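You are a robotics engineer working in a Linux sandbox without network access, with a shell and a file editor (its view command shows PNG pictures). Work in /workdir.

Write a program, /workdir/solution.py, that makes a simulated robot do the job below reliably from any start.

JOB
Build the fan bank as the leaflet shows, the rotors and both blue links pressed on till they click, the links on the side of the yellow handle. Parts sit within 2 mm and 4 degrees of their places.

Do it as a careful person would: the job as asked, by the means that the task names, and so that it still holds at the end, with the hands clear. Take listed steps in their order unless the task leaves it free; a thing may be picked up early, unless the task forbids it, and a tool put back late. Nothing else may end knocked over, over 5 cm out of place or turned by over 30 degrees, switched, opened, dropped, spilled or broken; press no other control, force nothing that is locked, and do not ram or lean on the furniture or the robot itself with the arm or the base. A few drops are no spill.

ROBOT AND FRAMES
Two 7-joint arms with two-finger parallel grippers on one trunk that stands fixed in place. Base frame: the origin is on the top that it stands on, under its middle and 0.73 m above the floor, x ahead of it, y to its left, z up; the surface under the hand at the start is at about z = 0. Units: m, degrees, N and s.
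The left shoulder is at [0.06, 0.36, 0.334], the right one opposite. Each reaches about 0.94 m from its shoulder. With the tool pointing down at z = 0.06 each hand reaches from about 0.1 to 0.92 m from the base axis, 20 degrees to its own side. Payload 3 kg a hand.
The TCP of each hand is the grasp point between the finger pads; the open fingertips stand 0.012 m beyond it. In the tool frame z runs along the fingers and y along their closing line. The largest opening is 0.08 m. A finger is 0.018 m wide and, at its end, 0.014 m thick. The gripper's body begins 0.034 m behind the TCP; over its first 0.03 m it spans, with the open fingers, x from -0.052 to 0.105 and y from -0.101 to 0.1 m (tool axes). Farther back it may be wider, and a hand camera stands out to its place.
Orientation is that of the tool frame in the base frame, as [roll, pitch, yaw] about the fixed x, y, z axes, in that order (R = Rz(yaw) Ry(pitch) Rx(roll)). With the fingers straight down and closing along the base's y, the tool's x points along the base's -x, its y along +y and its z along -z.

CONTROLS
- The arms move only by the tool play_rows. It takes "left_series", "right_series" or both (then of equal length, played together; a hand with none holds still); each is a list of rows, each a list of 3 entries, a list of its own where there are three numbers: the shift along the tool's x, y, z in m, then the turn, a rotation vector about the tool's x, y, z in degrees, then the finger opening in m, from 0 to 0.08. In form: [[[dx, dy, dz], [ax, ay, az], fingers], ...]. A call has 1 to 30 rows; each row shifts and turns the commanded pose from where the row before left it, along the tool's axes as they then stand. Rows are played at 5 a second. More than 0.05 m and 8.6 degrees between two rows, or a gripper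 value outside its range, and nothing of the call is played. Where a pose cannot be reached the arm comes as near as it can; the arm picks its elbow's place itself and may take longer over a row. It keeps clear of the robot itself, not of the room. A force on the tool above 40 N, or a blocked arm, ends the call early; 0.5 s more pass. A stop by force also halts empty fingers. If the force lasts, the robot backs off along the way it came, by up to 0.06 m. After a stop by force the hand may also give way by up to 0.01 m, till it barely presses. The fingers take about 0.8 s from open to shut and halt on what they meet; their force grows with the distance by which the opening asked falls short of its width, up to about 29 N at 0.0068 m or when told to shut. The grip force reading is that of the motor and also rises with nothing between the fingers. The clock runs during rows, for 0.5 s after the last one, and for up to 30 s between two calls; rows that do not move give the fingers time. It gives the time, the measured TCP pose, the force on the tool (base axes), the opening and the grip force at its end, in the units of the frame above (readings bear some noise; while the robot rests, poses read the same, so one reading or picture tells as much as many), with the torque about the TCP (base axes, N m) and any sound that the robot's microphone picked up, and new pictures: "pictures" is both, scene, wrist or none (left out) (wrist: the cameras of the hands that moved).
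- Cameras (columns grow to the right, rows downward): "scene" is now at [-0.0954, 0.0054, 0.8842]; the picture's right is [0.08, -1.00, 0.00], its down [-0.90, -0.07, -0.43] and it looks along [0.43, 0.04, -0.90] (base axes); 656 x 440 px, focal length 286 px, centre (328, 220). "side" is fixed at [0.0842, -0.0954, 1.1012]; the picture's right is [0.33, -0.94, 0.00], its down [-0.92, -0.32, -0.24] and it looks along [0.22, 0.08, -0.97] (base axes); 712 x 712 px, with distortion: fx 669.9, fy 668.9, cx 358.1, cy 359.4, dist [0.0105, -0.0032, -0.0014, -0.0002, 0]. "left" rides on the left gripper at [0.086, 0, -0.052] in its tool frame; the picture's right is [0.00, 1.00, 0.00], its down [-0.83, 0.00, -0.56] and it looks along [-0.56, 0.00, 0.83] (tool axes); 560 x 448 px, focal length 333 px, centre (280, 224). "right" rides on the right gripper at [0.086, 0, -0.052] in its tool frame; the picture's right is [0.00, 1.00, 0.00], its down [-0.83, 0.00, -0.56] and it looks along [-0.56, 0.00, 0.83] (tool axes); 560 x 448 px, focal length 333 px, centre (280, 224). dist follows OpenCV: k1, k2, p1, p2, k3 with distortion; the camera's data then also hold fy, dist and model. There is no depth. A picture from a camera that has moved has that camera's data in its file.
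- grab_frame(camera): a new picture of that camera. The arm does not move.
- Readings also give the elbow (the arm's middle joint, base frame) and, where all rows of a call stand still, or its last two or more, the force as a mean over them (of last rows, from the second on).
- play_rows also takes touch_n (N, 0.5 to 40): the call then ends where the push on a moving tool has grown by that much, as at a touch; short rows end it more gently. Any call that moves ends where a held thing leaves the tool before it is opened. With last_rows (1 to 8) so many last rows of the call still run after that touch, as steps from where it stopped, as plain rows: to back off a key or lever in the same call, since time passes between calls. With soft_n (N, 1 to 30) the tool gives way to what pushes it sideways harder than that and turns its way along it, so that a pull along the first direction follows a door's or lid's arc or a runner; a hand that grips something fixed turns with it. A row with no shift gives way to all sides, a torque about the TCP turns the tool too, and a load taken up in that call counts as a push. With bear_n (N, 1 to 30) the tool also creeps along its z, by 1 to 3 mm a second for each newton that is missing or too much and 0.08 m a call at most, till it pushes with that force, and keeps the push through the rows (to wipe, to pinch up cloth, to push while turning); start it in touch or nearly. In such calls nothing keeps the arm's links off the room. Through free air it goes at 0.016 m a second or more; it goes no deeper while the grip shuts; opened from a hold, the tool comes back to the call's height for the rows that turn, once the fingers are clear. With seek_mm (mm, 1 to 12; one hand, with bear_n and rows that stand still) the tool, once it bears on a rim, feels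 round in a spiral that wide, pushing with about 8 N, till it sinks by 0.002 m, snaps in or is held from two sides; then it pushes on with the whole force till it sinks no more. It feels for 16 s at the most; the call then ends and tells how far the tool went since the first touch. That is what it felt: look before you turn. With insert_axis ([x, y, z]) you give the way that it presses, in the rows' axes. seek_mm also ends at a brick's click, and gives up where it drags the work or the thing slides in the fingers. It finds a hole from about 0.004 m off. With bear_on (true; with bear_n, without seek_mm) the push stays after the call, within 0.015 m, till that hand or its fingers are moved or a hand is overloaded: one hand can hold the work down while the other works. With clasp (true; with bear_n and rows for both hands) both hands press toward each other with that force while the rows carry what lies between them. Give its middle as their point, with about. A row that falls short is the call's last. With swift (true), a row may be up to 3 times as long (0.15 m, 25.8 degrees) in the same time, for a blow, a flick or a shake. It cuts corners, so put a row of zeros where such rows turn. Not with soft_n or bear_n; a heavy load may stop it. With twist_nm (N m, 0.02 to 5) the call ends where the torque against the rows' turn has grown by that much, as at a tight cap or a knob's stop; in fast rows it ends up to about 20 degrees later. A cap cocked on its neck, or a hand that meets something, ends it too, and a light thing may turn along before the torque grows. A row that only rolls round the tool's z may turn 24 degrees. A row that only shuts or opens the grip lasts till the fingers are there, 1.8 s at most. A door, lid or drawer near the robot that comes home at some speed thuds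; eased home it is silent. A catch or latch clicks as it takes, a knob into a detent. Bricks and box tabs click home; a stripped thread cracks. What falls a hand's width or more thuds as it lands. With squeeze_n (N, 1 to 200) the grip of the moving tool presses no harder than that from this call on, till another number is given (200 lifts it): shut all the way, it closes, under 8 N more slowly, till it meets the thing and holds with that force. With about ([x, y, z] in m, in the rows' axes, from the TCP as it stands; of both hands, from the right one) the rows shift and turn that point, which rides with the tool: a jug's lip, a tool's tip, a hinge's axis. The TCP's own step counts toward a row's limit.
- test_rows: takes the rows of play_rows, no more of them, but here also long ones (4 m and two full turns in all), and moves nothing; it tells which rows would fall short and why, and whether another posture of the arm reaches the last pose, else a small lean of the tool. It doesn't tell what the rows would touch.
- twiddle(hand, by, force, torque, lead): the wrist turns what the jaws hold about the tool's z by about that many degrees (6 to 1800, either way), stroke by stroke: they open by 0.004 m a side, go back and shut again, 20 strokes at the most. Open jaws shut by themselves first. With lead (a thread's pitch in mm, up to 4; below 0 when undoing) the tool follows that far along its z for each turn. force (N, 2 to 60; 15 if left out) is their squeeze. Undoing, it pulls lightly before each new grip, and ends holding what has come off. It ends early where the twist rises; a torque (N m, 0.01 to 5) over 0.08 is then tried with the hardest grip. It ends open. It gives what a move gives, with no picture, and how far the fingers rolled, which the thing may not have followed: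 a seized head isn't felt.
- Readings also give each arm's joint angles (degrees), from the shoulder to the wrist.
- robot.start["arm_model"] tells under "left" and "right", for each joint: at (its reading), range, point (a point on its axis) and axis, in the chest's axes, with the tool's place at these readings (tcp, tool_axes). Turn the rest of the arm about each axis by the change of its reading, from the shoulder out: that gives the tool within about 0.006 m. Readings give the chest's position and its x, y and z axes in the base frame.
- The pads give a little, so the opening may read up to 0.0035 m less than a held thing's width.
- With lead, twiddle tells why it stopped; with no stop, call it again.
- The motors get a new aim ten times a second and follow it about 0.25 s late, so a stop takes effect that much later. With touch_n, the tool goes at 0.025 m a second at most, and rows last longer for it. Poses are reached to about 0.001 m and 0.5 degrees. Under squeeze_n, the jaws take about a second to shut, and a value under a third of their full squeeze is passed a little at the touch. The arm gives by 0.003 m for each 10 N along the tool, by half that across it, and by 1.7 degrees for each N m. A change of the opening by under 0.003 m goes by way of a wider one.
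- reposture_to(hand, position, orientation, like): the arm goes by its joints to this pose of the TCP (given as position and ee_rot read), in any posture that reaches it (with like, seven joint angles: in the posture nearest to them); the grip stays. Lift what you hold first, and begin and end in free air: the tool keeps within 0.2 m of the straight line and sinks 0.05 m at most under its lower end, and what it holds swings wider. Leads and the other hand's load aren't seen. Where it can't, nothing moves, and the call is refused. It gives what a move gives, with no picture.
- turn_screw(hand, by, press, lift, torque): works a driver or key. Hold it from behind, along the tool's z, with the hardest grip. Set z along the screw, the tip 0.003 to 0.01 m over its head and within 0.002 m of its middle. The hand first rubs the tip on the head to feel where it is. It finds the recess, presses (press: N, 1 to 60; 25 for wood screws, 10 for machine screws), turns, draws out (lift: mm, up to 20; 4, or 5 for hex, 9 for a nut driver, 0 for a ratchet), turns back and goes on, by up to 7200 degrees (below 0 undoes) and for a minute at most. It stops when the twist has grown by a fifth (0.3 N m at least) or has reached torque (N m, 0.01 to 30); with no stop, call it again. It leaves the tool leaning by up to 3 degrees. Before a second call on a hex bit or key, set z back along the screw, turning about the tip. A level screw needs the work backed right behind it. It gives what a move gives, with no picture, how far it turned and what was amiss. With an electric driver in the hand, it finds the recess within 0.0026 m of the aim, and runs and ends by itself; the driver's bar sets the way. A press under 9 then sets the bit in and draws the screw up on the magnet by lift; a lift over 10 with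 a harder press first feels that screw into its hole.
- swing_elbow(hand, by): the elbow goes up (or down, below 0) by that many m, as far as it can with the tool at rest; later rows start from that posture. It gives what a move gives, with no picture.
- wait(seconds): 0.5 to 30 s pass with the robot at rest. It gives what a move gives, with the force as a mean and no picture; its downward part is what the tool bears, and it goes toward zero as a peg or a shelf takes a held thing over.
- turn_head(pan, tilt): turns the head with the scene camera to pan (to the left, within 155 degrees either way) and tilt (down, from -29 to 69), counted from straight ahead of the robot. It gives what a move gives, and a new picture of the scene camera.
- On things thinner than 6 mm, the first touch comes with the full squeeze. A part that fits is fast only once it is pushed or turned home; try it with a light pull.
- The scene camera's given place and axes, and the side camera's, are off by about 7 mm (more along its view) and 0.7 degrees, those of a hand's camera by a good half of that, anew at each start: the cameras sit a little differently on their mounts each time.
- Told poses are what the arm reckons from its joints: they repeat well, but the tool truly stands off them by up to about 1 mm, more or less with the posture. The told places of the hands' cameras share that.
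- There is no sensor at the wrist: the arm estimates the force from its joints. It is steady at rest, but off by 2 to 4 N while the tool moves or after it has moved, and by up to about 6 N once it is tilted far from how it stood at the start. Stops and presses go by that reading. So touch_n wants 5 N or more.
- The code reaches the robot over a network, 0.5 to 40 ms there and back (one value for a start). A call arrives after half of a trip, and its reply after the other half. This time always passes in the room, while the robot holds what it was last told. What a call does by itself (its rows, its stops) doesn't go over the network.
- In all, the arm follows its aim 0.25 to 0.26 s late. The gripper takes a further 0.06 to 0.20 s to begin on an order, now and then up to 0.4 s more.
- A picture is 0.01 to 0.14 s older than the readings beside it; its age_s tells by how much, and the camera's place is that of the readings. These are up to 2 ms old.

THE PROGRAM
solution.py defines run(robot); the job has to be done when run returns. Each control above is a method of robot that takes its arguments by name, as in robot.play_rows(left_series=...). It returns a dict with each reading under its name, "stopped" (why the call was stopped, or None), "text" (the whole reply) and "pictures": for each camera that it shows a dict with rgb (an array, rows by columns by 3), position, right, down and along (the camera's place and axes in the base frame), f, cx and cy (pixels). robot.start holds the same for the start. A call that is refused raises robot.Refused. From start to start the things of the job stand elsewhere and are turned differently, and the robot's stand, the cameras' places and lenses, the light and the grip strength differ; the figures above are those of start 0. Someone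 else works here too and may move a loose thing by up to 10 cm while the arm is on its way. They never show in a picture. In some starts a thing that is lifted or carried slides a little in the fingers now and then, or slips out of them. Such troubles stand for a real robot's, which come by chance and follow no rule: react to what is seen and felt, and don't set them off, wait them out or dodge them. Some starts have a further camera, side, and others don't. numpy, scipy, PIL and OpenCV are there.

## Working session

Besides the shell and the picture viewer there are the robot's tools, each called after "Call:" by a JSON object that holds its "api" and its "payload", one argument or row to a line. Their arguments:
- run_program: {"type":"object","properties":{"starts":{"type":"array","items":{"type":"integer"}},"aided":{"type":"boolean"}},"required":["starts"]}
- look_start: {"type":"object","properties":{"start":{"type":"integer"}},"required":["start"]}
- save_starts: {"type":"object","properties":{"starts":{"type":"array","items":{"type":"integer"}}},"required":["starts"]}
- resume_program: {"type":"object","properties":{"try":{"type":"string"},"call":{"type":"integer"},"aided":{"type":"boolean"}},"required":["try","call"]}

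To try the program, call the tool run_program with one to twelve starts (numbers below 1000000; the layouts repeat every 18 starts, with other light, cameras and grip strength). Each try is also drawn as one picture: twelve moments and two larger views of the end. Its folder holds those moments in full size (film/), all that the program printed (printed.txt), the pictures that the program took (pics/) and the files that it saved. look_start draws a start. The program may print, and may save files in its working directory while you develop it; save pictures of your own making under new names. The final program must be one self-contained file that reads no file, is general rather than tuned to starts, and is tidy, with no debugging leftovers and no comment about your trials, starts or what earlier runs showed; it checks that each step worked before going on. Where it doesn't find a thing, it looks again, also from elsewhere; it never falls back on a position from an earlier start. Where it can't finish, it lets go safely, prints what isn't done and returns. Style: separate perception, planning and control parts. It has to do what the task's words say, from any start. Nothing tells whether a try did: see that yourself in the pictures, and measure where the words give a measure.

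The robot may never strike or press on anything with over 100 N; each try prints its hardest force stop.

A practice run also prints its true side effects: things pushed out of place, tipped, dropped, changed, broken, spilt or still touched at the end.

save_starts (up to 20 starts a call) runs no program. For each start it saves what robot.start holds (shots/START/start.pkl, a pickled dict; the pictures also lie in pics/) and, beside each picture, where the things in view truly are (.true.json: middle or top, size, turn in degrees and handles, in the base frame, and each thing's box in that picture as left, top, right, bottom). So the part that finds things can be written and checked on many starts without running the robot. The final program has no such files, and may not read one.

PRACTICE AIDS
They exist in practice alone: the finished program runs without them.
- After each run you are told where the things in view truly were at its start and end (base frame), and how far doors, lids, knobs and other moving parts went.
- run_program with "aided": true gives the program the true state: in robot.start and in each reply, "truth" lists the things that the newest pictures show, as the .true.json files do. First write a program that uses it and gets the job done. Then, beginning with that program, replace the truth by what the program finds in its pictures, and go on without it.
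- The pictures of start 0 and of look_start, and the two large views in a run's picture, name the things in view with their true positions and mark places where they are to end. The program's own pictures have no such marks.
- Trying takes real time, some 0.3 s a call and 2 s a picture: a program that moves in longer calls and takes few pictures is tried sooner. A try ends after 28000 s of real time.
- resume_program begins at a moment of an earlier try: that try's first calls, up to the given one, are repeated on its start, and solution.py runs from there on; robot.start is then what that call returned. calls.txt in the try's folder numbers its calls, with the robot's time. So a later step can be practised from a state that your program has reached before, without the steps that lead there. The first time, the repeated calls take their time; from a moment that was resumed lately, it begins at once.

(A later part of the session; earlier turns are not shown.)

Call:
{"api": "run_program", "payload": {
  "starts": [602,603,604,605,606,607],
  "aided": true
}}

```text
start 602: the program ran to its end; ended at 994 s after 854 calls; force stops 0; side effects: none; picture: runs/023_start602/film.png
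truly, at the start (base frame, m): dust filter middle [0.451, 0.073, 0.032], turned 84.0 degrees; fan housing middle [0.285, 0.263, 0.027], turned -90.0 degrees; fan housing middle [0.308, 0.388, 0.027], turned -176.0 degrees; fan housing middle [0.501, 0.331, 0.027], turned -10.0 degrees; pink rotor middle [0.28, -0.19, 0.024], turned -90.0 degrees; pink rotor middle [0.28, -0.31, 0.024], turned -90.0 degrees; pink rotor middle [0.405, -0.3, 0.024], turned -90.0 degrees; blue link middle [0.184, -0.163, 0.005], turned 54.0 degrees; blue link middle [0.512, -0.316, 0.019], turned -115.0 degrees; fan leaflet middle [0.631, 0.026, 0.133], turned -90.0 degrees; teal work board middle [0.36, 0.035, 0.012], turned -90.0 degrees; fan carrier middle [0.296, 0.035, 0.024], turned -90.0 degrees
truly, at the end (base frame, m): dust filter middle [0.294, 0.036, 0.028], turned -90.0 degrees; fan housing middle [0.3, -0.059, 0.035], turned -90.0 degrees; fan housing middle [0.3, 0.129, 0.035], turned 90.0 degrees; fan housing middle [0.3, 0.035, 0.035], turned -90.0 degrees; pink rotor middle [0.3, -0.059, 0.036], turned -69.0 degrees; pink rotor middle [0.3, 0.035, 0.036], turned -88.0 degrees; pink rotor middle [0.3, 0.129, 0.036], turned -30.0 degrees; blue link middle [0.259, -0.012, 0.05], turned 88.0 degrees; blue link middle [0.259, 0.082, 0.05], turned -90.0 degrees
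[242] the rotor slipped out of the fingers
[462] dropped on purpose
[570] dropped on purpose
[627] the link does not sit right
[655] the link stopped 1 mm over its seat
[756] dropped on purpose
[851] The fan bank is built.

start 603: the program ran to its end; ended at 704 s after 614 calls; force stops 0; side effects: none; picture: runs/023_start603/film.png
truly, at the start (base frame, m): dust filter middle [0.446, -0.015, 0.032], turned -90.0 degrees; fan housing middle [0.218, 0.211, 0.027], turned -108.0 degrees; fan housing middle [0.265, 0.352, 0.027], turned 77.0 degrees; fan housing middle [0.425, 0.296, 0.027], turned -117.0 degrees; pink rotor middle [0.28, -0.24, 0.024], turned -90.0 degrees; pink rotor middle [0.28, -0.36, 0.024], turned -90.0 degrees; pink rotor middle [0.405, -0.35, 0.024], turned -90.0 degrees; blue link middle [0.475, -0.305, 0.019], turned -2.0 degrees; blue link middle [0.495, -0.386, 0.019], turned 159.0 degrees; fan leaflet middle [0.63, -0.015, 0.133], turned -90.0 degrees; teal work board middle [0.36, -0.015, 0.012], turned -90.0 degrees; fan carrier middle [0.296, -0.015, 0.024], turned -90.0 degrees
truly, at the end (base frame, m): dust filter middle [0.293, -0.016, 0.028], turned -90.0 degrees; fan housing middle [0.3, -0.109, 0.035], turned 180.0 degrees; fan housing middle [0.3, 0.079, 0.035], turned 0.0 degrees; fan housing middle [0.3, -0.014, 0.035], turned -90.0 degrees; pink rotor middle [0.3, -0.109, 0.036], turned -60.0 degrees; pink rotor middle [0.3, -0.014, 0.036], turned -30.0 degrees; pink rotor middle [0.3, 0.079, 0.036], turned -90.0 degrees; blue link middle [0.259, -0.062, 0.05], turned 90.0 degrees; blue link middle [0.259, 0.032, 0.05], turned 90.0 degrees
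[423] dropped on purpose
[482] the link slipped out of the fingers
[579] the link does not sit right
[611] The fan bank is built.

start 604: the program ran to its end; ended at 2661 s after 1901 calls; force stops 0; side effects: none; picture: runs/023_start604/film.png
truly, at the start (base frame, m): dust filter middle [0.396, -0.065, 0.032], turned -90.0 degrees; fan housing middle [0.235, 0.163, 0.027], turned -90.0 degrees; fan housing middle [0.313, 0.319, 0.027], turned 107.0 degrees; fan housing middle [0.382, 0.178, 0.027], turned 25.0 degrees; pink rotor middle [0.23, -0.29, 0.024], turned -90.0 degrees; pink rotor middle [0.23, -0.41, 0.024], turned -90.0 degrees; pink rotor middle [0.355, -0.4, 0.024], turned -90.0 degrees; blue link middle [0.327, -0.318, 0.019], turned -156.0 degrees; blue link middle [0.478, -0.368, 0.01], turned -58.0 degrees; fan leaflet middle [0.58, -0.065, 0.133], turned -90.0 degrees; teal work board middle [0.31, -0.065, 0.012], turned -90.0 degrees; fan carrier middle [0.246, -0.065, 0.024], turned -90.0 degrees
truly, at the end (base frame, m): dust filter middle [0.245, -0.065, 0.028], turned -90.0 degrees; fan housing middle [0.25, -0.159, 0.035], turned -90.0 degrees; fan housing middle [0.251, 0.029, 0.035], turned 90.0 degrees; fan housing middle [0.25, -0.065, 0.035], turned -1.0 degrees; pink rotor middle [0.25, -0.159, 0.036], turned -60.0 degrees; pink rotor middle [0.25, -0.065, 0.036], turned 0.0 degrees; pink rotor middle [0.251, 0.029, 0.036], turned -60.0 degrees; blue link middle [0.209, -0.111, 0.05], turned 90.0 degrees; blue link middle [0.209, -0.018, 0.05], turned -90.0 degrees
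[399] dropped on purpose
[460] dropped on purpose
[573] dropped on purpose
[599] the fingers did not get hold of the link
[903] the link is not where it was seen
[984] the link slipped out of the fingers
[1136] dropped on purpose
[1147] the link is not where it was seen
[1264] dropped on purpose
[1276] the link is not where it was seen
[1618] dropped on purpose
[1699] dropped on purpose
[1758] the link does not sit right
[1898] The fan bank is built.

start 605: the program ran to its end; ended at 931 s after 810 calls; force stops 0; side effects: none; picture: runs/023_start605/film.png
truly, at the start (base frame, m): dust filter middle [0.446, -0.015, 0.032], turned -90.0 degrees; fan housing middle [0.229, 0.234, 0.027], turned -45.0 degrees; fan housing middle [0.313, 0.382, 0.027], turned -50.0 degrees; fan housing middle [0.465, 0.35, 0.027], turned 33.0 degrees; pink rotor middle [0.28, -0.24, 0.024], turned -90.0 degrees; pink rotor middle [0.28, -0.36, 0.024], turned -90.0 degrees; pink rotor middle [0.405, -0.35, 0.024], turned -90.0 degrees; blue link middle [0.192, -0.049, 0.01], turned -30.0 degrees; blue link middle [0.426, -0.27, 0.019], turned -149.0 degrees; fan leaflet middle [0.63, -0.015, 0.133], turned -90.0 degrees; teal work board middle [0.36, -0.015, 0.012], turned -90.0 degrees; fan carrier middle [0.296, -0.015, 0.024], turned -90.0 degrees
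truly, at the end (base frame, m): dust filter middle [0.295, -0.014, 0.028], turned -90.0 degrees; fan housing middle [0.3, -0.109, 0.035], turned 179.0 degrees; fan housing middle [0.3, 0.08, 0.035], turned -90.0 degrees; fan housing middle [0.299, -0.015, 0.035], turned 0.0 degrees; pink rotor middle [0.3, -0.109, 0.036], turned -60.0 degrees; pink rotor middle [0.3, -0.014, 0.036], turned -30.0 degrees; pink rotor middle [0.301, 0.08, 0.036], turned -90.0 degrees; blue link middle [0.259, -0.062, 0.05], turned 90.0 degrees; blue link middle [0.259, 0.032, 0.05], turned 90.0 degrees
[362] dropped on purpose
[391] dropped on purpose
[447] dropped on purpose
[555] dropped on purpose
[661] dropped on purpose
[772] dropped on purpose
[807] The fan bank is built.

start 606: the program ran to its end; ended at 1114 s after 966 calls; force stops 0; side effects: none; picture: runs/023_start606/film.png
truly, at the start (base frame, m): dust filter middle [0.446, 0.085, 0.032], turned -90.0 degrees; fan housing middle [0.285, 0.313, 0.027], turned -90.0 degrees; fan housing middle [0.258, 0.458, 0.027], turned 30.0 degrees; fan housing middle [0.451, 0.334, 0.027], turned 86.0 degrees; pink rotor middle [0.28, -0.14, 0.024], turned -90.0 degrees; pink rotor middle [0.28, -0.26, 0.024], turned -90.0 degrees; pink rotor middle [0.405, -0.25, 0.024], turned -90.0 degrees; blue link middle [0.426, -0.085, 0.019], turned 102.0 degrees; blue link middle [0.293, -0.34, 0.01], turned 12.0 degrees; fan leaflet middle [0.633, 0.034, 0.133], turned -90.0 degrees; teal work board middle [0.36, 0.085, 0.012], turned -90.0 degrees
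truly, at the end (base frame, m): dust filter middle [0.294, 0.086, 0.028], turned -90.0 degrees; fan housing middle [0.3, -0.009, 0.035], turned -90.0 degrees; fan housing middle [0.3, 0.179, 0.035], turned 0.0 degrees; fan housing middle [0.3, 0.085, 0.035], turned 90.0 degrees; pink rotor middle [0.3, -0.009, 0.036], turned -59.0 degrees; pink rotor middle [0.3, 0.085, 0.036], turned -30.0 degrees; pink rotor middle [0.3, 0.179, 0.036], turned -60.0 degrees; blue link middle [0.259, 0.038, 0.05], turned 90.0 degrees; blue link middle [0.259, 0.132, 0.05], turned -90.0 degrees
[199] the housing slipped out of the fingers
[401] dropped on purpose
[427] dropped on purpose
[555] the link does not sit right
[615] dropped on purpose
[646] the link slipped out of the fingers
[672] dropped on purpose
[742] dropped on purpose
[769] dropped on purpose
[838] dropped on purpose
[963] The fan bank is built.

start 607: the program ran to its end; ended at 690 s after 591 calls; force stops 0; side effects: none; picture: runs/023_start607/film.png
truly, at the start (base frame, m): dust filter middle [0.446, 0.085, 0.032], turned -90.0 degrees; fan housing middle [0.285, 0.313, 0.027], turned -90.0 degrees; fan housing middle [0.298, 0.479, 0.027], turned 22.0 degrees; fan housing middle [0.445, 0.342, 0.027], turned -13.0 degrees; pink rotor middle [0.28, -0.14, 0.024], turned -90.0 degrees; pink rotor middle [0.28, -0.26, 0.024], turned -90.0 degrees; pink rotor middle [0.405, -0.25, 0.024], turned -90.0 degrees; blue link middle [0.191, -0.016, 0.01], turned -118.0 degrees; blue link middle [0.192, -0.251, 0.01], turned -106.0 degrees; fan leaflet middle [0.628, 0.067, 0.133], turned -90.0 degrees; teal work board middle [0.36, 0.085, 0.012], turned -90.0 degrees; fan carrier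 middle [0.296, 0.085, 0.024], turned -90.0 degrees
truly, at the end (base frame, m): dust filter middle [0.295, 0.085, 0.028], turned -90.0 degrees; fan housing middle [0.3, -0.009, 0.035], turned -90.0 degrees; fan housing middle [0.3, 0.179, 0.035], turned 0.0 degrees; fan housing middle [0.3, 0.085, 0.035], turned 0.0 degrees; pink rotor middle [0.301, -0.009, 0.036], turned -60.0 degrees; pink rotor middle [0.3, 0.085, 0.036], turned -31.0 degrees; pink rotor middle [0.3, 0.179, 0.036], turned -60.0 degrees; blue link middle [0.259, 0.038, 0.05], turned -90.0 degrees; blue link middle [0.258, 0.132, 0.05], turned 91.0 degrees
[344] dropped on purpose
[385] the left arm did not get through: refused: it found no way there; nothing moved
[410] dropped on purpose
[520] dropped on purpose
[554] dropped on purpose
[588] The fan bank is built.
```

```bash
cd /workdir && grep -n -A42 "SKEW" runs/023_start602/log.txt | cut -c1-200; grep -n -A22 "SKEW" runs/023_start603/log.txt | cut -c1-200
```

```text
232:[610 709s] SKEW -5.5
233-[614 714s]    ! play_rows heard: snap
234-[615 715s]     sink to 57.7 F7 left 5.7 F [-4.3  0.4  3.4]
235-[615 715s]     pressed link left 0.6 d[-0.6  0.3  0.6] [-0.1  0.  -0.1]
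236-[618 718s]   v103 carrier d[ 0.3 -0.  -0.3] [ 0.1 -0.   0.1] 0.77
237-[618 718s]   v103 measure link [258.5 -11.7  47. ] [ 0.   0.  85.2] d[-0.1  0.3  0.2] [-0.1  0.  -5.1] 0.88   TRUE [259. -12.  50.] y84.0 t0
238-[618 718s]   NOT SEATED link 0
239-[621 721s]   v104 FIND carrier d[0.8 0.2 0.2] [0. 0. 0.] 0.77
240-[621 721s]   v104 carrier d[ 0.  0. -0.] [-0.  0.  0.] 0.81
241-[621 721s]   v104 measure link [257.2 -13.6  40. ] [ 0.   0.  85.4] d[-1.8 -1.8 -7.2] [-0.  -0.  -4.8] 0.93   TRUE [259. -12.  50.] y84.0 t0
242-[621 721s]   NOT SEATED link 0
243-[624 724s]   v105 FIND carrier d[-0.3 -0.5  0.3] [ 0.1 -0.2 -0. ] 0.74
244-[624 724s]   v105 carrier d[0. 0. 0.] [ 0. -0. -0.] 0.78
245-[624 724s]   v105 measure link [258.4 -12.2  47. ] [-0.   0.  84.9] d[-0.1  0.1  0. ] [-0.1  0.3 -5.3] 0.96   TRUE [259. -12.  50.] y84.0 t0
246-[624 724s]   NOT SEATED link 0
247-[627 726s]   v106 FIND carrier d[ 0.6  0.3 -0.4] [0.2 0.2 0.1] 0.75
248-[627 726s]   v106 carrier d[ 0.  0. -0.] [0. 0. 0.] 0.79
249-[627 726s]   v106 measure link [257.1 -16.9  40. ] [ 0.   0.  85.2] d[-2.3 -4.8 -6.5] [-0.3 -0.3 -5.2] 0.98   TRUE [259. -12.  50.] y84.0 t0
250-[627 726s]   NOT SEATED link 0
251-the link does not sit right
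252-[630 729s] v107 stock L(503,-311,18/t89) L(259,-11,46/t0)
253-[630 729s]    TRUTH [('link', [-41, -47, 31], 0), ('link', [212, -351, 0], 90)]
254-[633 734s] v108 stock L(503,-311,18/t89) L(258,-11,46/t0)
255-[636 739s]   v109 LOCATE [259.  -10.9  48.1] [-2.6 -5.  85.3] 0.86   TRUE [259. -12.  50.] y84.0 t0
256-[636 739s] PLAN link [259.  -10.9  48.1] [-2.6 -5.  85.3] left cost 0.5 lean 7 open 37 seat [ 49  11  12 147   2  31  54]
257-[640 748s]   v110 confirm link [258.3 -11.1  48. ] [-2.7 -4.1 86.6] d[-0.8 -0.3 -0.1] [-0.9 -0.   1.3] 0.69   TRUE [259. -12.  50.] y84.0 t0
258-[644 751s]     sink to 80.9 F7 left 0.5 F [-1.8 -0.5  2.7]
259-[645 751s]   v111 confirm link [257.8 -11.4  48. ] [-2.5 -3.7 87.3] d[-0.4 -0.3 -0. ] [-0.4  0.1  0.7] 0.71   TRUE [259. -12.  50.] y84.0 t0
260-[649 756s]     sink to 63.8 F7 left -0.5 F [-0.2  0.6  2.5]
261-[650 758s]     grasp True 26.2 6.8
262-[653 761s]     sink to 57.3 F7 left 6.2 F [-1.2 -2.4  2.6]
263-[654 762s]    ! play_rows heard: pop
264-[654 762s]     sink to 55.2 F14 left 8.0 F [-1.  -0.4  2.5]
265-[655 764s]     sink to 52.8 F22 left 11.1 F [-1.8  0.4  4.3]
266-the link stopped 1 mm over its seat
267-[656 765s]     sink to 0.0 F7 left 63.1 F [-2.2  1.5  2.6]
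268-[657 766s]    ! play_rows heard: snap
269-[661 770s] v112 stock L(503,-311,18/t89) L(258,-11,46/t0)
270-[661 770s]    TRUTH [('link', [-41, -47, 31], 0), ('link', [212, -351, 0], 90)]
271-[664 774s] v113 stock L(503,-311,18/t89) L(258,-11,46/t0)
272-[667 779s]   v114 LOCATE [258.9 -10.7  47.8] [  2.2   5.9 -92. ] 0.92   TRUE [259. -12.  50.] y87.0 t0
273-[667 779s] PLAN link [258.9 -10.7  47.8] [  2.2   5.9 -92. ] left cost 0.5 lean 7 open 37 seat [ 55  11   6 146   5  32  55]
274-[672 790s]   v115 confirm link [258.3 -11.   47.8] [  2.3   5.1 -91. ] d[-0.6 -0.2 -0.1] [-0.7 -0.1  1. ] 0.66   TRUE [259. -12.  50.] y87.0 t0
221:[561 637s] SKEW 5.5
222-[565 642s]    ! play_rows heard: snap
223-[566 643s]     sink to 57.9 F7 left 5.8 F [-1.  -0.2  2.2]
224-[566 643s]     pressed link left 0.7 d[-0.4  0.2  0.7] [ 0.4  0.1 -0. ]
225-[569 646s]   v96 carrier d[-0.1  0.3  0.1] [-0.  -0.  -0.1] 0.81
226-[569 646s]   v96 measure link [259.   32.1  47. ] [ 0.  -0.  95.8] d[-0.3 -0.2  0.4] [0.1 0.2 5.6] 0.90   TRUE [259.  32.  50.] y95.0 t0
227-[569 646s]   NOT SEATED link 1
228-[573 650s]   v97 FIND carrier d[-0.2  0.4  0.2] [-0.4  0.1 -0.1] 0.86
229-[573 650s]   v97 carrier d[-0.  0. -0.] [-0.  0.  0.] 0.90
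230-[573 650s]   v97 measure link [257.5  34.3  40. ] [ 0.  -0.  95.4] d[-1.8  1.6 -6.9] [ 0.4 -0.1  5.2] 0.99   TRUE [259.  32.  50.] y95.0 t0
231-[573 650s]   NOT SEATED link 1
232-[576 652s]   v98 FIND carrier d[-0.1 -0.6  0.7] [ 0.2 -0.3 -0. ] 0.77
233-[576 652s]   v98 carrier d[ 0. -0.  0.] [ 0. -0. -0.] 0.81
234-[576 652s]   v98 measure link [258.8  32.4  47. ] [ 0.  0. 96.] d[-0.2  0.5 -0.6] [-0.2  0.3  5.9] 0.94   TRUE [259.  32.  50.] y95.0 t0
235-[576 652s]   NOT SEATED link 1
236-[579 656s]   v99 FIND carrier d[-0.2  0.5 -0.7] [0.1 0.2 0.1] 0.81
237-[579 656s]   v99 carrier d[-0.  0. -0.] [0. 0. 0.] 0.86
238-[579 656s]   v99 measure link [258.8  32.5  47. ] [ 0.  -0.  95.5] d[-0.2  0.2  0.4] [-0.1 -0.2  5.4] 0.97   TRUE [259.  32.  50.] y95.0 t0
239-[579 656s]   NOT SEATED link 1
240-the link does not sit right
241-[582 659s] v100 stock L(258,32,46/t0)
242-[582 659s]    TRUTH [('link', [-41, -48, 31], 0), ('link', [-41, 46, 31], 0)]
243-[585 663s] v101 stock L(258,32,46/t0)
```

```bash
cd /workdir && awk '/\[573 /,0' runs/023_start604/log.txt | grep -v -E "sink|carrier d|hold d|stand d" | cut -c1-190 | head -150
```

```text
(no output)
```

```bash
cd /workdir && sed -n 274,300p runs/023_start602/log.txt | cut -c1-200; echo; sed -n 243,262p runs/023_start603/log.txt | cut -c1-200; echo; grep -c "pop" runs/0*/log.txt | grep -v ":0"; grep -h "heard" runs/02[1-3]*/log.txt runs/019*/log.txt | sed 's/.*heard/heard/' | sort | uniq -c
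```

```text
[672 790s]   v115 confirm link [258.3 -11.   47.8] [  2.3   5.1 -91. ] d[-0.6 -0.2 -0.1] [-0.7 -0.1  1. ] 0.66   TRUE [259. -12.  50.] y87.0 t0
[676 793s]     sink to 81.5 F7 left 0.4 F [-0.1 -0.1  3.6]
[677 793s]   v116 confirm link [258.  -11.3  47.7] [  2.3   4.7 -90.1] d[-0.4 -0.3 -0. ] [-0.4  0.   0.9] 0.65   TRUE [259. -12.  50.] y87.0 t0
[681 797s]     sink to 63.5 F7 left -1.0 F [0.5 0.4 3.2]
[682 799s]     grasp True 26.2 9.4
[685 803s]     sink to 57.0 F7 left 5.5 F [-1.8 -0.2  5.2]
[686 804s]     sink to 54.9 F14 left 7.5 F [-1.6 -0.5  4.5]
[687 806s]    ! play_rows heard: pop
[687 806s]     sink to 52.5 F22 left 10.4 F [-2.7 -0.3  6.2]
[687 806s]     pressed link left 0.8 d[-1.2 -0.   0.8] [ 0.4  0.2 -0.4]
[688 807s]    ! play_rows heard: snap
[690 808s]   v117 carrier d[-0.7 -0.1 -0.1] [-0.  -0.  -0.1] 0.77
[690 808s]   v117 measure link [258.4 -11.9  47. ] [ 0.   0.  88.8] d[-0.1  0.1  0.1] [-0.   0.1 -1.4] 0.86   TRUE [259. -12.  50.] y88.0 t0
[690 808s]   SEATED link 0
[695 815s] v118 stock L(515,-316,18/t89)
[695 815s] PLAN link [ 515.1 -316.7   18.5] [  90.    -0.  -114.6] left cost 2.0 lean -31 open 37 stand [ 49  56  11  76 -55  30  72]
[701 824s]   v119 measure link [ 514.5 -317.2   18.3] [  90.    -0.  -114.5] d[-0.6 -0.6 -0.2] [-0.  -0.   0.1] 0.92   TRUE [ 512. -316.   19.] y-115.0 t90
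[705 829s]     sink to 41.2 F7 left 0.1 F [-1.   0.7  4.8]
[706 829s]   v120 follow link [ 516.  -317.5   17.8] [  90.    -0.  -113.7] d[ 1.5 -0.2 -0.5] [0.  0.  0.9] 0.95   TRUE [ 512. -316.   19.] y-115.0 t90
[710 833s]     sink to 29.5 F7 left 0.0 F [ 0.7 -1.1  3. ]
[711 834s]     grasp True 25.9 6.1
[713 835s]   v121 hold d[-0.1 -0.  -0.1] [0.1 0.6 0. ] 0.82
[722 845s]   v122 hold d[-0. -0. -0.] [ 0.5 -0.7 -0.2] 0.85
[722 845s]   v122 stand None 0.53
[726 848s]     sink to 46.8 F7 left -0.2 F [-1.   0.8  3.6]
[727 848s]   v123 hold d[-0. -0. -0.] [-0.3 -0.1  0.2] 0.73
[727 848s]   v123 stand d[-0.5 -1.  -0. ] [-0.  0.  0.] 0.91

[585 663s] v101 stock L(258,32,46/t0)
[589 669s]   v102 LOCATE [258.9  31.8  46.2] [  0.5  -3.3 -84.3] 0.97   TRUE [259.  32.  50.] y95.0 t0
[589 669s] PLAN link [258.7  32.5  46.9] [-0.  -0.  95.7] left cost 0.5 lean 9 open 37 seat [ 51   6   7 155  20  24  45]
[593 679s]   v103 measure link [259.1  32.2  47. ] [ 0.  -0.  95.5] d[ 0.4 -0.3  0.1] [ 0.   0.  -0.2] 0.92   TRUE [259.  32.  50.] y95.0 t0
[597 682s]     sink to 76.9 F7 left 0.3 F [-0.9 -0.3  1.2]
[598 682s]   v104 follow link [259.   32.3  47. ] [ 0.1 -0.  95.6] d[-0.1  0.1 -0. ] [0.  0.  0.1] 0.84   TRUE [259.  32.  50.] y95.0 t0
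[600 684s]     sink to 62.9 F7 left 0.3 F [-0.7 -1.2  1.2]
[601 686s]     grasp True 25.7 9.5
[603 688s]    ! play_rows heard: pop
[604 689s]    ! play_rows heard: snap
[604 689s]     sink to 58.0 F7 left 5.1 F [-1.7 -0.4  2.5]
[604 689s]     pressed link left 0.0 d[ 0.2 -0.3  0. ] [0.1 0.1 0.4]
[607 692s]   v105 carrier d[ 0.3  0.2 -0.3] [-0.  -0.1  0. ] 0.81
[607 692s]   v105 measure link [258.9  32.5  47. ] [ 0.  -0.  90.4] d[-0.2 -0.1  0.3] [0.  0.1 0.2] 0.93   TRUE [259.  32.  50.] y90.0 t0
[607 692s]   SEATED link 1
[611 696s]   v106 FIND carrier d[ 0.2 -0.4  0.1] [-0.4  0.1  0. ] 0.90
[611 696s]   v106 carrier d[-0.  0. -0.] [-0.  0.  0.] 0.90
[611 696s]   v106 measure housing [ 300.5 -109.5   46.9] [ 0. -0.  0.] d[-0.3 -0.9 -0.9] [ 0.5 -0.1 -0.2] 0.96   TRUE [ 300. -109.   35.] y180.0 t0
[611 696s]   SEATED housing 0
[611 696s]   v106 carrier d[-0.  0. -0.] [-0.  0.  0.] 0.90

runs/022_start600/log.txt:1
runs/023_start602/log.txt:2
runs/023_start603/log.txt:1
runs/023_start604/log.txt:2
runs/023_start606/log.txt:1
      6 heard: pop
      1 heard: pop | stopped in row 3 (left hand): the held thing left the tool; the commanded pose is now the measured one
    152 heard: snap
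```

```bash
cd /workdir && grep -n "" runs/023_start604/log.txt | sed -n '200,420p' | grep -v -E "sink|carrier d|hold d|stand d" | cut -c1-190 | head -150
```

```text
201:[525 613s]     grasp True 25.5 9.6
209:[548 634s] v91 stock L(414,-310,21/t0)
210:[548 634s] PLAN link [ 414.9 -310.8   22. ] [-0.  -0.  90.3] left cost 0.7 lean 9 open 37 seat [55 60  9 60  1 65 59]
211:[551 637s]   v92 measure link [ 414.2 -310.4   22. ] [ 0.   0.  90.3] d[-0.8  0.3  0. ] [-0.   0.  -0.1] 0.85   TRUE [ 415. -310.   25.] y-90.0 t0
213:[556 642s]   v93 follow link [ 414.  -310.6   21.9] [ 0.   0.  89.8] d[-0.2 -0.2 -0.1] [-0.   0.  -0.5] 0.78   TRUE [ 415. -310.   25.] y-90.0 t0
215:[561 647s]     grasp True 25.5 9.8
217:[572 658s] DROP seat carrier [-22.   46.2  48. ] [ 0.2 -0.1 90.1]
218:dropped on purpose
219:[577 662s] v95 stock L(248,-27,42/t89) L(27,-35,12/t89)
220:[577 662s]    TRUTH [('link', [-40, -47, 31], 0), ('link', [-1, 34, 25], 111)]
221:[580 666s] v96 stock L(27,-35,12/t89) L(245,-28,42/t90)
222:[583 670s]   v97 LOCATE [246.1 -27.7  46.2] [-115.4   13.5 -177.3] 0.68   TRUE [248. -31.  44.] y-177.0 t111
223:[583 670s] PLAN link [246.1 -27.7  46.2] [-115.4   13.5 -177.3] left cost 4.7 lean 12 open 34 spot [ 50  14  14 142 -14  37 -11]
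224:[587 688s]   v98 confirm link [246.6 -27.1  46.1] [-115.4   13.5 -177.7] d[ 0.5  0.5 -0. ] [ 0.1  0.  -0.4] 0.72   TRUE [248. -31.  44.] y-177.0 t111
226:[592 692s]   v99 confirm link [246.6 -26.3  46. ] [-116.    13.3 -178.2] d[-0.1  0.9 -0.1] [ 0.5  0.2 -0.3] 0.66   TRUE [248. -31.  44.] y-177.0 t111
228:[598 699s]     grasp False 0.0 20.5
229:the fingers did not get hold of the link
230:[603 704s] v100 stock L(242,-33,44/t0)
231:[603 704s]    TRUTH [('link', [-40, -47, 31], 0), ('link', [-5, 32, 22], 93)]
232:[606 708s] v101 stock L(243,-29,42/t89)
233:[609 712s]   v102 LOCATE [243.6 -29.6  39.7] [-83.7   8.4 166. ] 0.83   TRUE [244. -33.  41.] y165.0 t93
234:[609 712s] PLAN link [243.6 -29.6  39.7] [ 83.7  -8.4 -14. ] left cost 0.5 lean 11 open 0 aside [ 52  14  13 141 -19  36 -23]
235:[613 743s]   v103 confirm link [243.8 -29.5  39.7] [ 83.7  -8.  -13.7] d[0.2 0.1 0. ] [0.1 0.3 0.4] 0.84   TRUE [244. -33.  41.] y165.0 t93
238:[620 753s]     DRAGGED to [257.9 -29.5  39.7] [ 83.7  -8.  -13.7] aim [258.6 -29.6  39.7] [ 83.7  -8.4 -14. ]
239:[623 756s] v104 stock L(262,-31,42/t89)
240:[626 760s]   v105 LOCATE [262.  -32.   38.2] [83.1 22.   0.4] 0.85   TRUE [263. -35.  38.] y-179.0 t86
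241:[626 760s] PLAN link [262.  -32.   38.2] [83.1 22.   0.4] left cost 0.3 lean 0 open 0 aside [ 59  12   5 148  -3  20  66]
242:[630 776s]   v106 confirm link [261.5 -32.4  38.1] [83.9 21.9  0.4] d[-0.4 -0.4 -0.1] [ 0.7 -0.1 -0.3] 0.75   TRUE [263. -35.  38.] y-179.0 t86
245:[639 786s]     DRAGGED to [247.2 -31.4  38.1] [83.9 21.9  0.4] aim [247.  -32.   38.2] [83.1 22.   0.4]
246:[643 791s] v107 stock L(261,-31,42/t90)
247:[646 794s]   v108 LOCATE [261.5 -31.5  38.1] [82.7 20.9 -1.5] 0.82   TRUE [262. -35.  38.] y178.0 t86
248:[646 794s] PLAN link [261.5 -31.5  38.1] [82.7 20.9 -1.5] left cost 0.3 lean 0 open 0 aside [ 45  13  17 148 -11  20 -48]
249:[650 812s]   v109 confirm link [262.4 -31.   38. ] [83.  21.2 -1.1] d[ 0.9  0.5 -0.1] [0.3 0.3 0.3] 0.83   TRUE [262. -35.  38.] y178.0 t86
252:[659 822s]     DRAGGED to [246.6 -31.   38. ] [83.  21.2 -1.1] aim [246.5 -31.5  38.1] [82.7 20.9 -1.5]
253:[663 827s] v110 stock L(262,-30,42/t89)
254:[666 830s]   v111 LOCATE [262.2 -30.8  38.8] [ 82.9  21.4 -12.4] 0.75   TRUE [262. -35.  38.] y166.0 t81
255:[666 830s] PLAN link [262.2 -30.8  38.8] [ 82.9  21.4 -12.4] left cost 0.4 lean 0 open 0 aside [ 46  12  16 148 -10  20 -64]
256:[670 848s]   v112 confirm link [263.1 -30.7  38.7] [ 82.8  21.1 -12.8] d[ 1.   0.1 -0.1] [-0.2 -0.3 -0.4] 0.86   TRUE [262. -35.  38.] y166.0 t81
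259:[679 859s]     DRAGGED to [246.5 -30.9  38.7] [ 82.8  21.1 -12.8] aim [247.2 -30.8  38.8] [ 82.9  21.4 -12.4]
260:[683 864s] v113 stock L(263,-31,42/t90)
261:[686 867s]   v114 LOCATE [263.7 -31.8  36.4] [ 80.1  18.4 -16.9] 0.70   TRUE [264. -35.  38.] y162.0 t80
262:[686 867s] PLAN link [263.7 -31.8  36.4] [ 80.1  18.4 -16.9] left cost 0.6 lean 11 open 0 aside [ 51  14  14 141 -19  36 -24]
263:[691 888s]   v115 confirm link [263.9 -32.4  36.5] [ 80.   18.5 -16.7] d[ 0.2 -0.6  0.1] [0.  0.1 0.2] 0.74   TRUE [264. -35.  38.] y162.0 t80
266:[698 897s]     DRAGGED to [254.  -28.1  36.5] [ 80.   18.5 -16.7] aim [254.5 -27.9  36.4] [ 80.1  18.4 -16.9]
267:[701 900s] v116 stock L(266,-30,42/t90)
268:[704 904s]   v117 LOCATE [267.1 -31.1  37.8] [ 86.7  17.6 -31.1] 0.78   TRUE [265. -35.  37.] y149.0 t75
269:[704 904s] PLAN link [267.1 -31.1  37.8] [ 86.7  17.6 -31.1] left cost 0.6 lean 12 open 0 aside [ 56  13   9 143 -22  33 -36]
270:[708 929s]   v118 confirm link [267.2 -31.   37.8] [ 86.6  17.4 -31.2] d[0.1 0.1 0. ] [-0.1 -0.1 -0.1] 0.92   TRUE [265. -35.  37.] y149.0 t75
273:[714 938s]     DRAGGED to [273.8 -38.1  37.8] [ 86.6  17.4 -31.2] aim [274.1 -38.2  37.8] [ 86.7  17.6 -31.1]
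274:[717 941s] v119 stock L(268,-32,42/t90)
275:[720 944s]   v120 LOCATE [268.  -32.7  37.2] [-84.3 -10.9 145.4] 0.81   TRUE [266. -36.  37.] y144.0 t74
276:[720 944s] PLAN link [268.  -32.7  37.2] [ 84.3  10.9 -34.6] left cost 0.4 lean 11 open 0 aside [ 54  14  10 141 -13  37 -15]
277:[724 972s]   v121 confirm link [267.9 -32.6  37.2] [ 84.3  11.  -34.5] d[-0.1  0.  -0. ] [0.  0.1 0.2] 0.62   TRUE [266. -36.  37.] y144.0 t74
280:[733 982s]     DRAGGED to [258.8 -28.4  37.2] [ 84.3  11.  -34.5] aim [258.8 -28.8  37.2] [ 84.3  10.9 -34.6]
281:[736 985s] v122 stock L(257,-41,42/t90)
282:[739 989s]   v123 LOCATE [265.6 -32.7  35.7] [ 70.4   9.8 -45.9] 0.69   TRUE [264. -35.  38.] y134.0 t71
283:[739 989s] PLAN link [265.6 -32.7  35.7] [ 70.4   9.8 -45.9] left cost 0.6 lean 11 open 0 aside [ 51  14  14 142 -19  35 -24]
284:[744 1010s]   v124 confirm link [265.4 -32.8  35.8] [ 70.4  10.  -45.4] d[-0.2 -0.1  0. ] [0.1 0.1 0.5] 0.71   TRUE [264. -35.  38.] y134.0 t71
287:[753 1021s]     DRAGGED to [278.6 -38.2  35.8] [ 70.4  10.  -45.4] aim [279.4 -38.4  35.7] [ 70.4   9.8 -45.9]
288:[756 1024s] v125 stock L(268,-33,42/t90)
289:[759 1027s]   v126 LOCATE [267.4 -33.9  36.7] [ 74.8  11.5 -47.8] 0.78   TRUE [266. -37.  37.] y133.0 t72
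290:[759 1027s] PLAN link [267.4 -33.9  36.7] [ 74.8  11.5 -47.8] left cost 0.5 lean 11 open 0 aside [ 58  14   6 140  -6  37  -6]
291:[763 1047s]   v127 confirm link [267.4 -33.4  36.7] [ 74.6  11.5 -47.6] d[-0.   0.4 -0. ] [-0.   0.1  0.2] 0.89   TRUE [266. -37.  37.] y133.0 t72
294:[770 1056s]     DRAGGED to [276.7 -38.3  36.7] [ 74.6  11.5 -47.6] aim [276.7 -37.7  36.7] [ 74.8  11.5 -47.8]
295:[773 1059s] v128 stock L(268,-33,42/t90)
296:[776 1062s]   v129 LOCATE [267.5 -33.8  36.8] [ 80.6  10.7 -46.4] 0.82   TRUE [266. -37.  37.] y133.0 t72
297:[776 1062s] PLAN link [267.5 -33.8  36.8] [ 80.6  10.7 -46.4] right cost 1.0 lean -11 open 0 aside [ 58   6   3 166   5  -4  -5]
298:[785 1101s]   v130 confirm link [267.9 -34.   36.8] [ 80.5  10.6 -46.4] d[ 0.3 -0.2  0. ] [-0.1  0.  -0. ] 0.51   TRUE [266. -37.  37.] y133.0 t72
301:[794 1112s]     DRAGGED to [277.4 -37.8  36.8] [ 80.5  10.6 -46.4] aim [276.8 -37.6  36.8] [ 80.6  10.7 -46.4]
302:[798 1116s] v131 stock L(269,-33,42/t89)
303:[801 1120s]   v132 LOCATE [267.7 -34.3  36.7] [ 70.4  10.5 -46. ] 0.79   TRUE [266. -37.  37.] y134.0 t72
304:[801 1120s] PLAN link [267.7 -34.3  36.7] [ 70.4  10.5 -46. ] right cost 0.6 lean 11 open 0 aside [ 47   7  11 152  -3  33   1]
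305:[805 1138s]   v133 confirm link [267.2 -34.7  36.6] [ 70.7  10.4 -45.9] d[-0.5 -0.4 -0. ] [ 0.1 -0.3  0. ] 0.79   TRUE [266. -37.  37.] y134.0 t72
308:[814 1149s]     DRAGGED to [277.3 -37.6  36.6] [ 70.7  10.4 -45.9] aim [277.  -38.1  36.7] [ 70.4  10.5 -46. ]
309:[817 1152s] v134 stock L(269,-33,42/t89)
310:[820 1155s]   v135 LOCATE [268.  -34.1  36.6] [-79.5 -11.6 135.9] 0.82   TRUE [266. -37.  37.] y136.0 t72
311:[820 1155s] PLAN link [268.  -34.1  36.6] [ 79.5  11.6 -44.1] right cost 0.9 lean 17 open 0 aside [ 50   9  10 148 -10  41  -7]
312:[824 1186s]   v136 confirm link [268.1 -33.9  36.7] [ 79.4  11.6 -44.2] d[0.1 0.2 0. ] [-0.1  0.1 -0.1] 0.87   TRUE [266. -37.  37.] y136.0 t72
315:[833 1197s]     DRAGGED to [277.8 -38.7  36.7] [ 79.4  11.6 -44.2] aim [277.2 -37.9  36.6] [ 79.5  11.6 -44.1]
316:[836 1199s] v137 stock L(268,-33,42/t89)
317:[839 1203s]   v138 LOCATE [268.1 -33.7  37.5] [-82.6 -13.5 139.9] 0.82   TRUE [266. -37.  37.] y139.0 t73
318:[839 1203s] PLAN link [268.1 -33.7  37.5] [ 82.6  13.5 -40.1] right cost 1.0 lean -11 open 0 aside [ 21   7  42 163  34   1 -61]
319:[843 1234s]   v139 confirm link [267.9 -34.1  37.4] [ 82.6  13.6 -40.3] d[-0.1 -0.4 -0.1] [ 0.   0.  -0.2] 0.46   TRUE [266. -37.  37.] y139.0 t73
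322:[852 1245s]     DRAGGED to [277.4 -38.3  37.4] [ 82.6  13.6 -40.3] aim [277.3 -37.5  37.5] [ 82.6  13.5 -40.1]
323:[856 1250s] v140 stock L(206,-94,64/t89) L(269,-33,42/t89)
324:[859 1254s]   v141 LOCATE [268.1 -33.4  36.2] [ 81.4  13.8 -39.2] 0.83   TRUE [266. -36.  37.] y141.0 t74
325:[859 1254s] PLAN link [268.1 -33.4  36.2] [ 81.4  13.8 -39.2] right cost 0.9 lean -12 open 0 aside [ 23   7  33 166   0  -3 -19]
326:[863 1286s]   v142 confirm link [268.5 -33.   36.2] [ 81.1  13.6 -39.1] d[0.3 0.3 0.1] [-0.4 -0.   0.1] 0.59   TRUE [266. -36.  37.] y141.0 t74
329:[872 1296s]     DRAGGED to [277.9 -36.6  36.2] [ 81.1  13.6 -39.1] aim [277.4 -37.2  36.2] [ 81.4  13.8 -39.2]
330:[876 1300s] v143 stock L(218,-91,67/t0) L(269,-32,42/t89)
331:[879 1304s]   v144 LOCATE [268.3 -33.3  36.9] [ 82.5  13.6 -36.9] 0.89   TRUE [266. -36.  37.] y142.0 t74
332:[879 1304s] PLAN link [268.3 -33.3  36.9] [ 82.5  13.6 -36.9] left cost 1.2 lean 12 open 0 aside [ 60  14   4 142 -16  35 -27]
333:[887 1344s]   v145 confirm link [268.1 -33.   36.9] [ 82.3  13.4 -37.1] d[-0.2  0.2 -0. ] [-0.3 -0.1 -0.2] 0.80   TRUE [266. -36.  37.] y142.0 t74
336:[896 1354s]     DRAGGED to [258.2 -30.   36.9] [ 82.3  13.4 -37.1] aim [259.1 -29.4  36.9] [ 82.5  13.6 -36.9]
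337:[900 1358s] v146 stock L(255,-45,54/t3)
338:[903 1362s]   v147 LOCATE None 0.70 
339:the link is not where it was seen
340:[906 1365s] v148 stock L(263,-31,42/t89)
341:[906 1365s]    TRUTH [('link', [-40, -47, 31], 0), ('link', [14, 31, 19], 71)]
342:[909 1369s] v149 stock L(265,-30,42/t90)
343:[912 1372s]   v150 LOCATE [263.9 -31.9  37.2] [ 68.3  10.6 -44.2] 0.71   TRUE [263. -34.  38.] y136.0 t71
344:[912 1372s] PLAN link [263.9 -31.9  37.2] [ 68.3  10.6 -44.2] left cost 0.3 lean 0 open 0 aside [ 59  12   5 149  -3  20  66]
345:[916 1391s]   v151 confirm link [263.3 -32.   37.1] [ 68.7  11.2 -44.6] d[-0.6 -0.2 -0.1] [ 0.7  0.2 -0.4] 0.79   TRUE [263. -34.  38.] y136.0 t71
348:[924 1401s]     DRAGGED to [277.2 -37.2  37.1] [ 68.7  11.2 -44.6] aim [277.8 -37.6  37.2] [ 68.3  10.6 -44.2]
349:[928 1405s] v152 stock L(268,-33,42/t89)
350:[931 1409s]   v153 LOCATE [267.6 -33.7  35.9] [-79.4 -12.3 139.7] 0.88   TRUE [266. -36.  37.] y139.0 t73
351:[931 1409s] PLAN link [267.6 -33.7  35.9] [ 79.4  12.3 -40.3] left cost 1.5 lean -17 open 0 aside [  8  19  49 156  -3   0 -48]
354:[942 1451s]     DRAGGED to [276.7 -37.7  35.9] [ 79.4  12.3 -40.3] aim [276.8 -37.6  35.9] [ 79.4  12.3 -40.3]
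355:[947 1456s] v155 stock L(268,-33,42/t90)
356:[950 1460s]   v156 LOCATE [267.6 -33.3  37.1] [ 82.6  12.2 -38.8] 0.80   TRUE [266. -37.  37.] y140.0 t74
357:[950 1460s] PLAN link [267.6 -33.3  37.1] [ 82.6  12.2 -38.8] left cost 1.2 lean 18 open 0 aside [ 61  14   6 142 -32  35 -40]
358:[954 1493s]   v157 confirm link [268.  -33.3  37.1] [ 82.6  12.  -38.7] d[ 0.4  0.  -0. ] [-0.1 -0.1  0.1] 0.68   TRUE [266. -37.  37.] y140.0 t74
361:[963 1503s]     DRAGGED to [277.3 -36.7  37.1] [ 82.6  12.  -38.7] aim [276.8 -37.1  37.1] [ 82.6  12.2 -38.8]
362:[966 1506s] v158 stock L(268,-32,42/t90)
363:[969 1510s]   v159 LOCATE [267.5 -33.5  35.7] [ 72.5  12.4 -36.7] 0.72   TRUE [266. -36.  37.] y143.0 t74
364:[969 1510s] PLAN link [267.5 -33.5  35.7] [ 72.5  12.4 -36.7] left cost 6.2 lean 0 open 34 spot [ 46  14  16 146 -10  21 -48]
367:[981 1538s]     grasp True 21.8 5.3
368:[982 1539s]    ! play_rows heard: pop | stopped in row 3 (left hand): the held thing left the tool; the commanded pose is now the measured one
369:[983 1539s]   v162 hold None 0.32
370:the link slipped out of the fingers
371:[989 1545s] v163 stock L(268,-33,42/t89)
372:[989 1545s]    TRUTH [('link', [-40, -47, 31], 0), ('link', [16, 28, 18], 71)]
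373:[993 1550s] v164 stock L(259,-43,42/t89)
374:[996 1554s]   v165 LOCATE [266.9 -34.4  35.4] [ 70.7  12.7 -45.3] 0.73   TRUE [265. -37.  37.] y134.0 t71
375:[996 1554s] PLAN link [266.9 -34.4  35.4] [ 70.7  12.7 -45.3] left cost 0.5 lean 11 open 0 aside [ 55  14  10 141 -13  37 -15]
376:[1000 1573s]   v166 confirm link [266.8 -34.6  35.5] [ 70.7  12.5 -45.4] d[-0.  -0.2  0. ] [-0.2 -0.1 -0. ] 0.91   TRUE [265. -37.  37.] y134.0 t71
379:[1006 1582s]     DRAGGED to [276.5 -38.3  35.5] [ 70.7  12.5 -45.4] aim [276.1 -38.2  35.4] [ 70.7  12.7 -45.3]
380:[1009 1585s] v167 stock L(268,-33,42/t90)
381:[1012 1588s]   v168 LOCATE [267.6 -33.9  37.2] [ 81.8  10.7 -43.3] 0.76   TRUE [266. -37.  37.] y136.0 t73
382:[1012 1588s] PLAN link [267.6 -33.9  37.2] [ 81.8  10.7 -43.3] left cost 1.6 lean 28 open 0 aside [ 67  17   2 135 -29  50 -27]
383:[1016 1621s]   v169 confirm link [267.4 -34.3  37.3] [ 81.7  10.7 -43. ] d[-0.2 -0.4  0. ] [-0.   0.2  0.3] 0.76   TRUE [266. -37.  37.] y136.0 t73
386:[1025 1631s]     DRAGGED to [276.8 -36.8  37.3] [ 81.7  10.7 -43. ] aim [276.8 -37.7  37.2] [ 81.8  10.7 -43.3]
387:[1028 1634s] v170 stock L(268,-33,42/t89)
388:[1031 1638s]   v171 LOCATE [267.5 -34.1  36.2] [ 75.4  11.  -41.2] 0.74   TRUE [266. -37.  37.] y138.0 t73
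389:[1031 1638s] PLAN link [267.5 -34.1  36.2] [ 75.4  11.  -41.2] left cost 6.5 lean 0 open 34 spot [ 47  14  16 146 -10  21 -48]
390:[1036 1658s]   v172 confirm link [267.4 -34.4  36.2] [ 75.3  10.9 -41.3] d[-0.1 -0.4  0. ] [-0.1 -0.  -0.1] 0.90   TRUE [266. -37.  37.] y138.0 t73
393:[1044 1666s]     grasp True 25.8 6.4
399:[1069 1690s] v177 stock L(330,-355,18/t90)
400:[1069 1690s] PLAN link [ 330.5 -355.1   18.5] [90.  -0.  49.5] right cost 3.5 lean 45 open 37 stand [-13  10   1 151  22  63  10]
401:[1077 1700s]   v178 measure link [ 331.2 -354.2   18.5] [90.  -0.  49.5] d[ 0.7  0.9 -0. ] [-0.  -0.   0.1] 0.85   TRUE [ 333. -357.   19.] y-131.0 t90
403:[1082 1705s]   v179 follow link [ 331.4 -354.5   18.4] [90.  -0.  49.6] d[ 0.3 -0.3 -0.1] [0. 0. 0.] 0.80   TRUE [ 333. -357.   19.] y-131.0 t90
405:[1087 1711s]     grasp True 25.5 9.9
413:[1117 1742s] v183 stock L(414,-258,21/t0)
414:[1117 1742s] PLAN link [ 414.6 -258.7   22. ] [ -0.    0.  -88.8] right cost 0.6 lean 10 open 37 seat [ 10   5   6 155   4  29  11]
415:[1121 1747s]   v184 measure link [ 414.8 -258.7   21.9] [  0.    0.  -88.9] d[ 0.2 -0.  -0. ] [ 0.  -0.  -0.2] 0.96   TRUE [ 415. -259.   25.] y-89.0 t0
417:[1126 1752s]   v185 follow link [ 415.  -258.4   21.9] [ -0.   -0.  -88.8] d[ 0.2  0.2 -0. ] [-0.   0.   0.2] 0.87   TRUE [ 415. -259.   25.] y-89.0 t0
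419:[1131 1757s]     grasp True 25.8 9.3
```

```bash
cd /workdir && grep -n -E "heard|DROP|SEATED|slipped" runs/023_start604/log.txt | cut -c1-150; grep -n -i -E "pop|snap" runs/023_start604/calls.txt | head -30; sed -n 980,986p runs/023_start604/calls.txt | cut -c1-300; grep -n -B3 -A3 "did not get through" runs/023_start607/log.txt | cut -c1-220
```

```text
22:[97 117s]   SEATED dust filter 0
39:[134 157s]   SEATED housing 0
56:[161 186s]   SEATED housing 1
73:[200 231s]   SEATED housing 2
86:[236 274s]    ! play_rows heard: snap
91:[240 277s]   SEATED rotor 0
104:[277 320s]    ! play_rows heard: snap
109:[281 323s]   SEATED rotor 1
122:[319 365s]    ! play_rows heard: snap
127:[323 368s]   SEATED rotor 2
152:[398 449s] DROP seat hover carrier [-40.  -46.4  48.4] [-0.7 -0.3 90.3]
164:[423 481s]    ! play_rows heard: snap
169:[427 484s]   SEATED link 0
179:[459 528s] DROP seat carrier [101.9 -22.4  31.8] [ 2.7  2.  97.4]
217:[572 658s] DROP seat carrier [-22.   46.2  48. ] [ 0.2 -0.1 90.1]
368:[982 1539s]    ! play_rows heard: pop | stopped in row 3 (left hand): the held thing left the tool; the commanded pose is now the measured one
370:the link slipped out of the fingers
421:[1135 1760s] DROP seat carrier [ 134.1 -115.1   20.8] [ -2.2  -1.6 -88. ]
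467:[1263 1916s] DROP spot hover carrier [  81.  -289.3   18.3] [ -0.7  46.1 -87. ]
591:[1617 2324s] DROP spot hover carrier [  81.2 -289.7   18.4] [  0.6  46.4 -57.1]
619:[1698 2435s] DROP stand hover carrier [ 165.6 -244.3   22.9] [13.   1.6 90. ]
637:[1745 2485s]    ! play_rows heard: snap
642:[1749 2488s]   NOT SEATED link 1
646:[1752 2491s]   NOT SEATED link 1
650:[1755 2494s]   NOT SEATED link 1
654:[1758 2497s]   NOT SEATED link 1
666:[1782 2538s]    ! play_rows heard: pop
700:[1891 2648s]    ! play_rows heard: snap
705:[1895 2651s]   SEATED link 1
709:[1898 2654s]   SEATED housing 0
712:[1898 2654s]   SEATED housing 1
715:[1898 2654s]   SEATED housing 2
718:[1898 2654s]   SEATED rotor 0
721:[1898 2654s]   SEATED rotor 1
724:[1898 2654s]   SEATED rotor 2
727:[1898 2654s]   SEATED link 0
730:[1898 2654s]   SEATED link 1
980 1535.8 s play_rows
981 1537.5 s play_rows
982 1538.6 s play_rows
983 1538.6 s grab_frame
984 1540.3 s play_rows
985 1541.4 s play_rows
986 1542.2 s play_rows
156-[375 424s]   SEATED link 0
157-[379 429s] v69 stock L(192,-250,7/t0)
158-[384 436s]    ! reposture_to refused: it found no way there; nothing moved
159:the left arm did not get through: refused: it found no way there; nothing moved
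160-[386 438s]   v70 LOCATE [ 192.9 -251.     6.8] [   3.2   -0.1 -106.7] 0.94   TRUE [ 192. -251.   10.] y-106.0 t0
161-[386 438s] PLAN link [ 192.5 -250.8    7. ] [ 0.  -0.  73.2] left cost 2.4 lean 28 open 37 seat [ 22  68  64  94 -37  68  76]
162-[392 452s]   v71 measure link [ 192.3 -250.8    7. ] [ 0.  -0.  73.3] d[-0.2 -0.1 -0. ] [0.  0.  0.1] 0.93   TRUE [ 192. -251.   10.] y-106.0 t0
```

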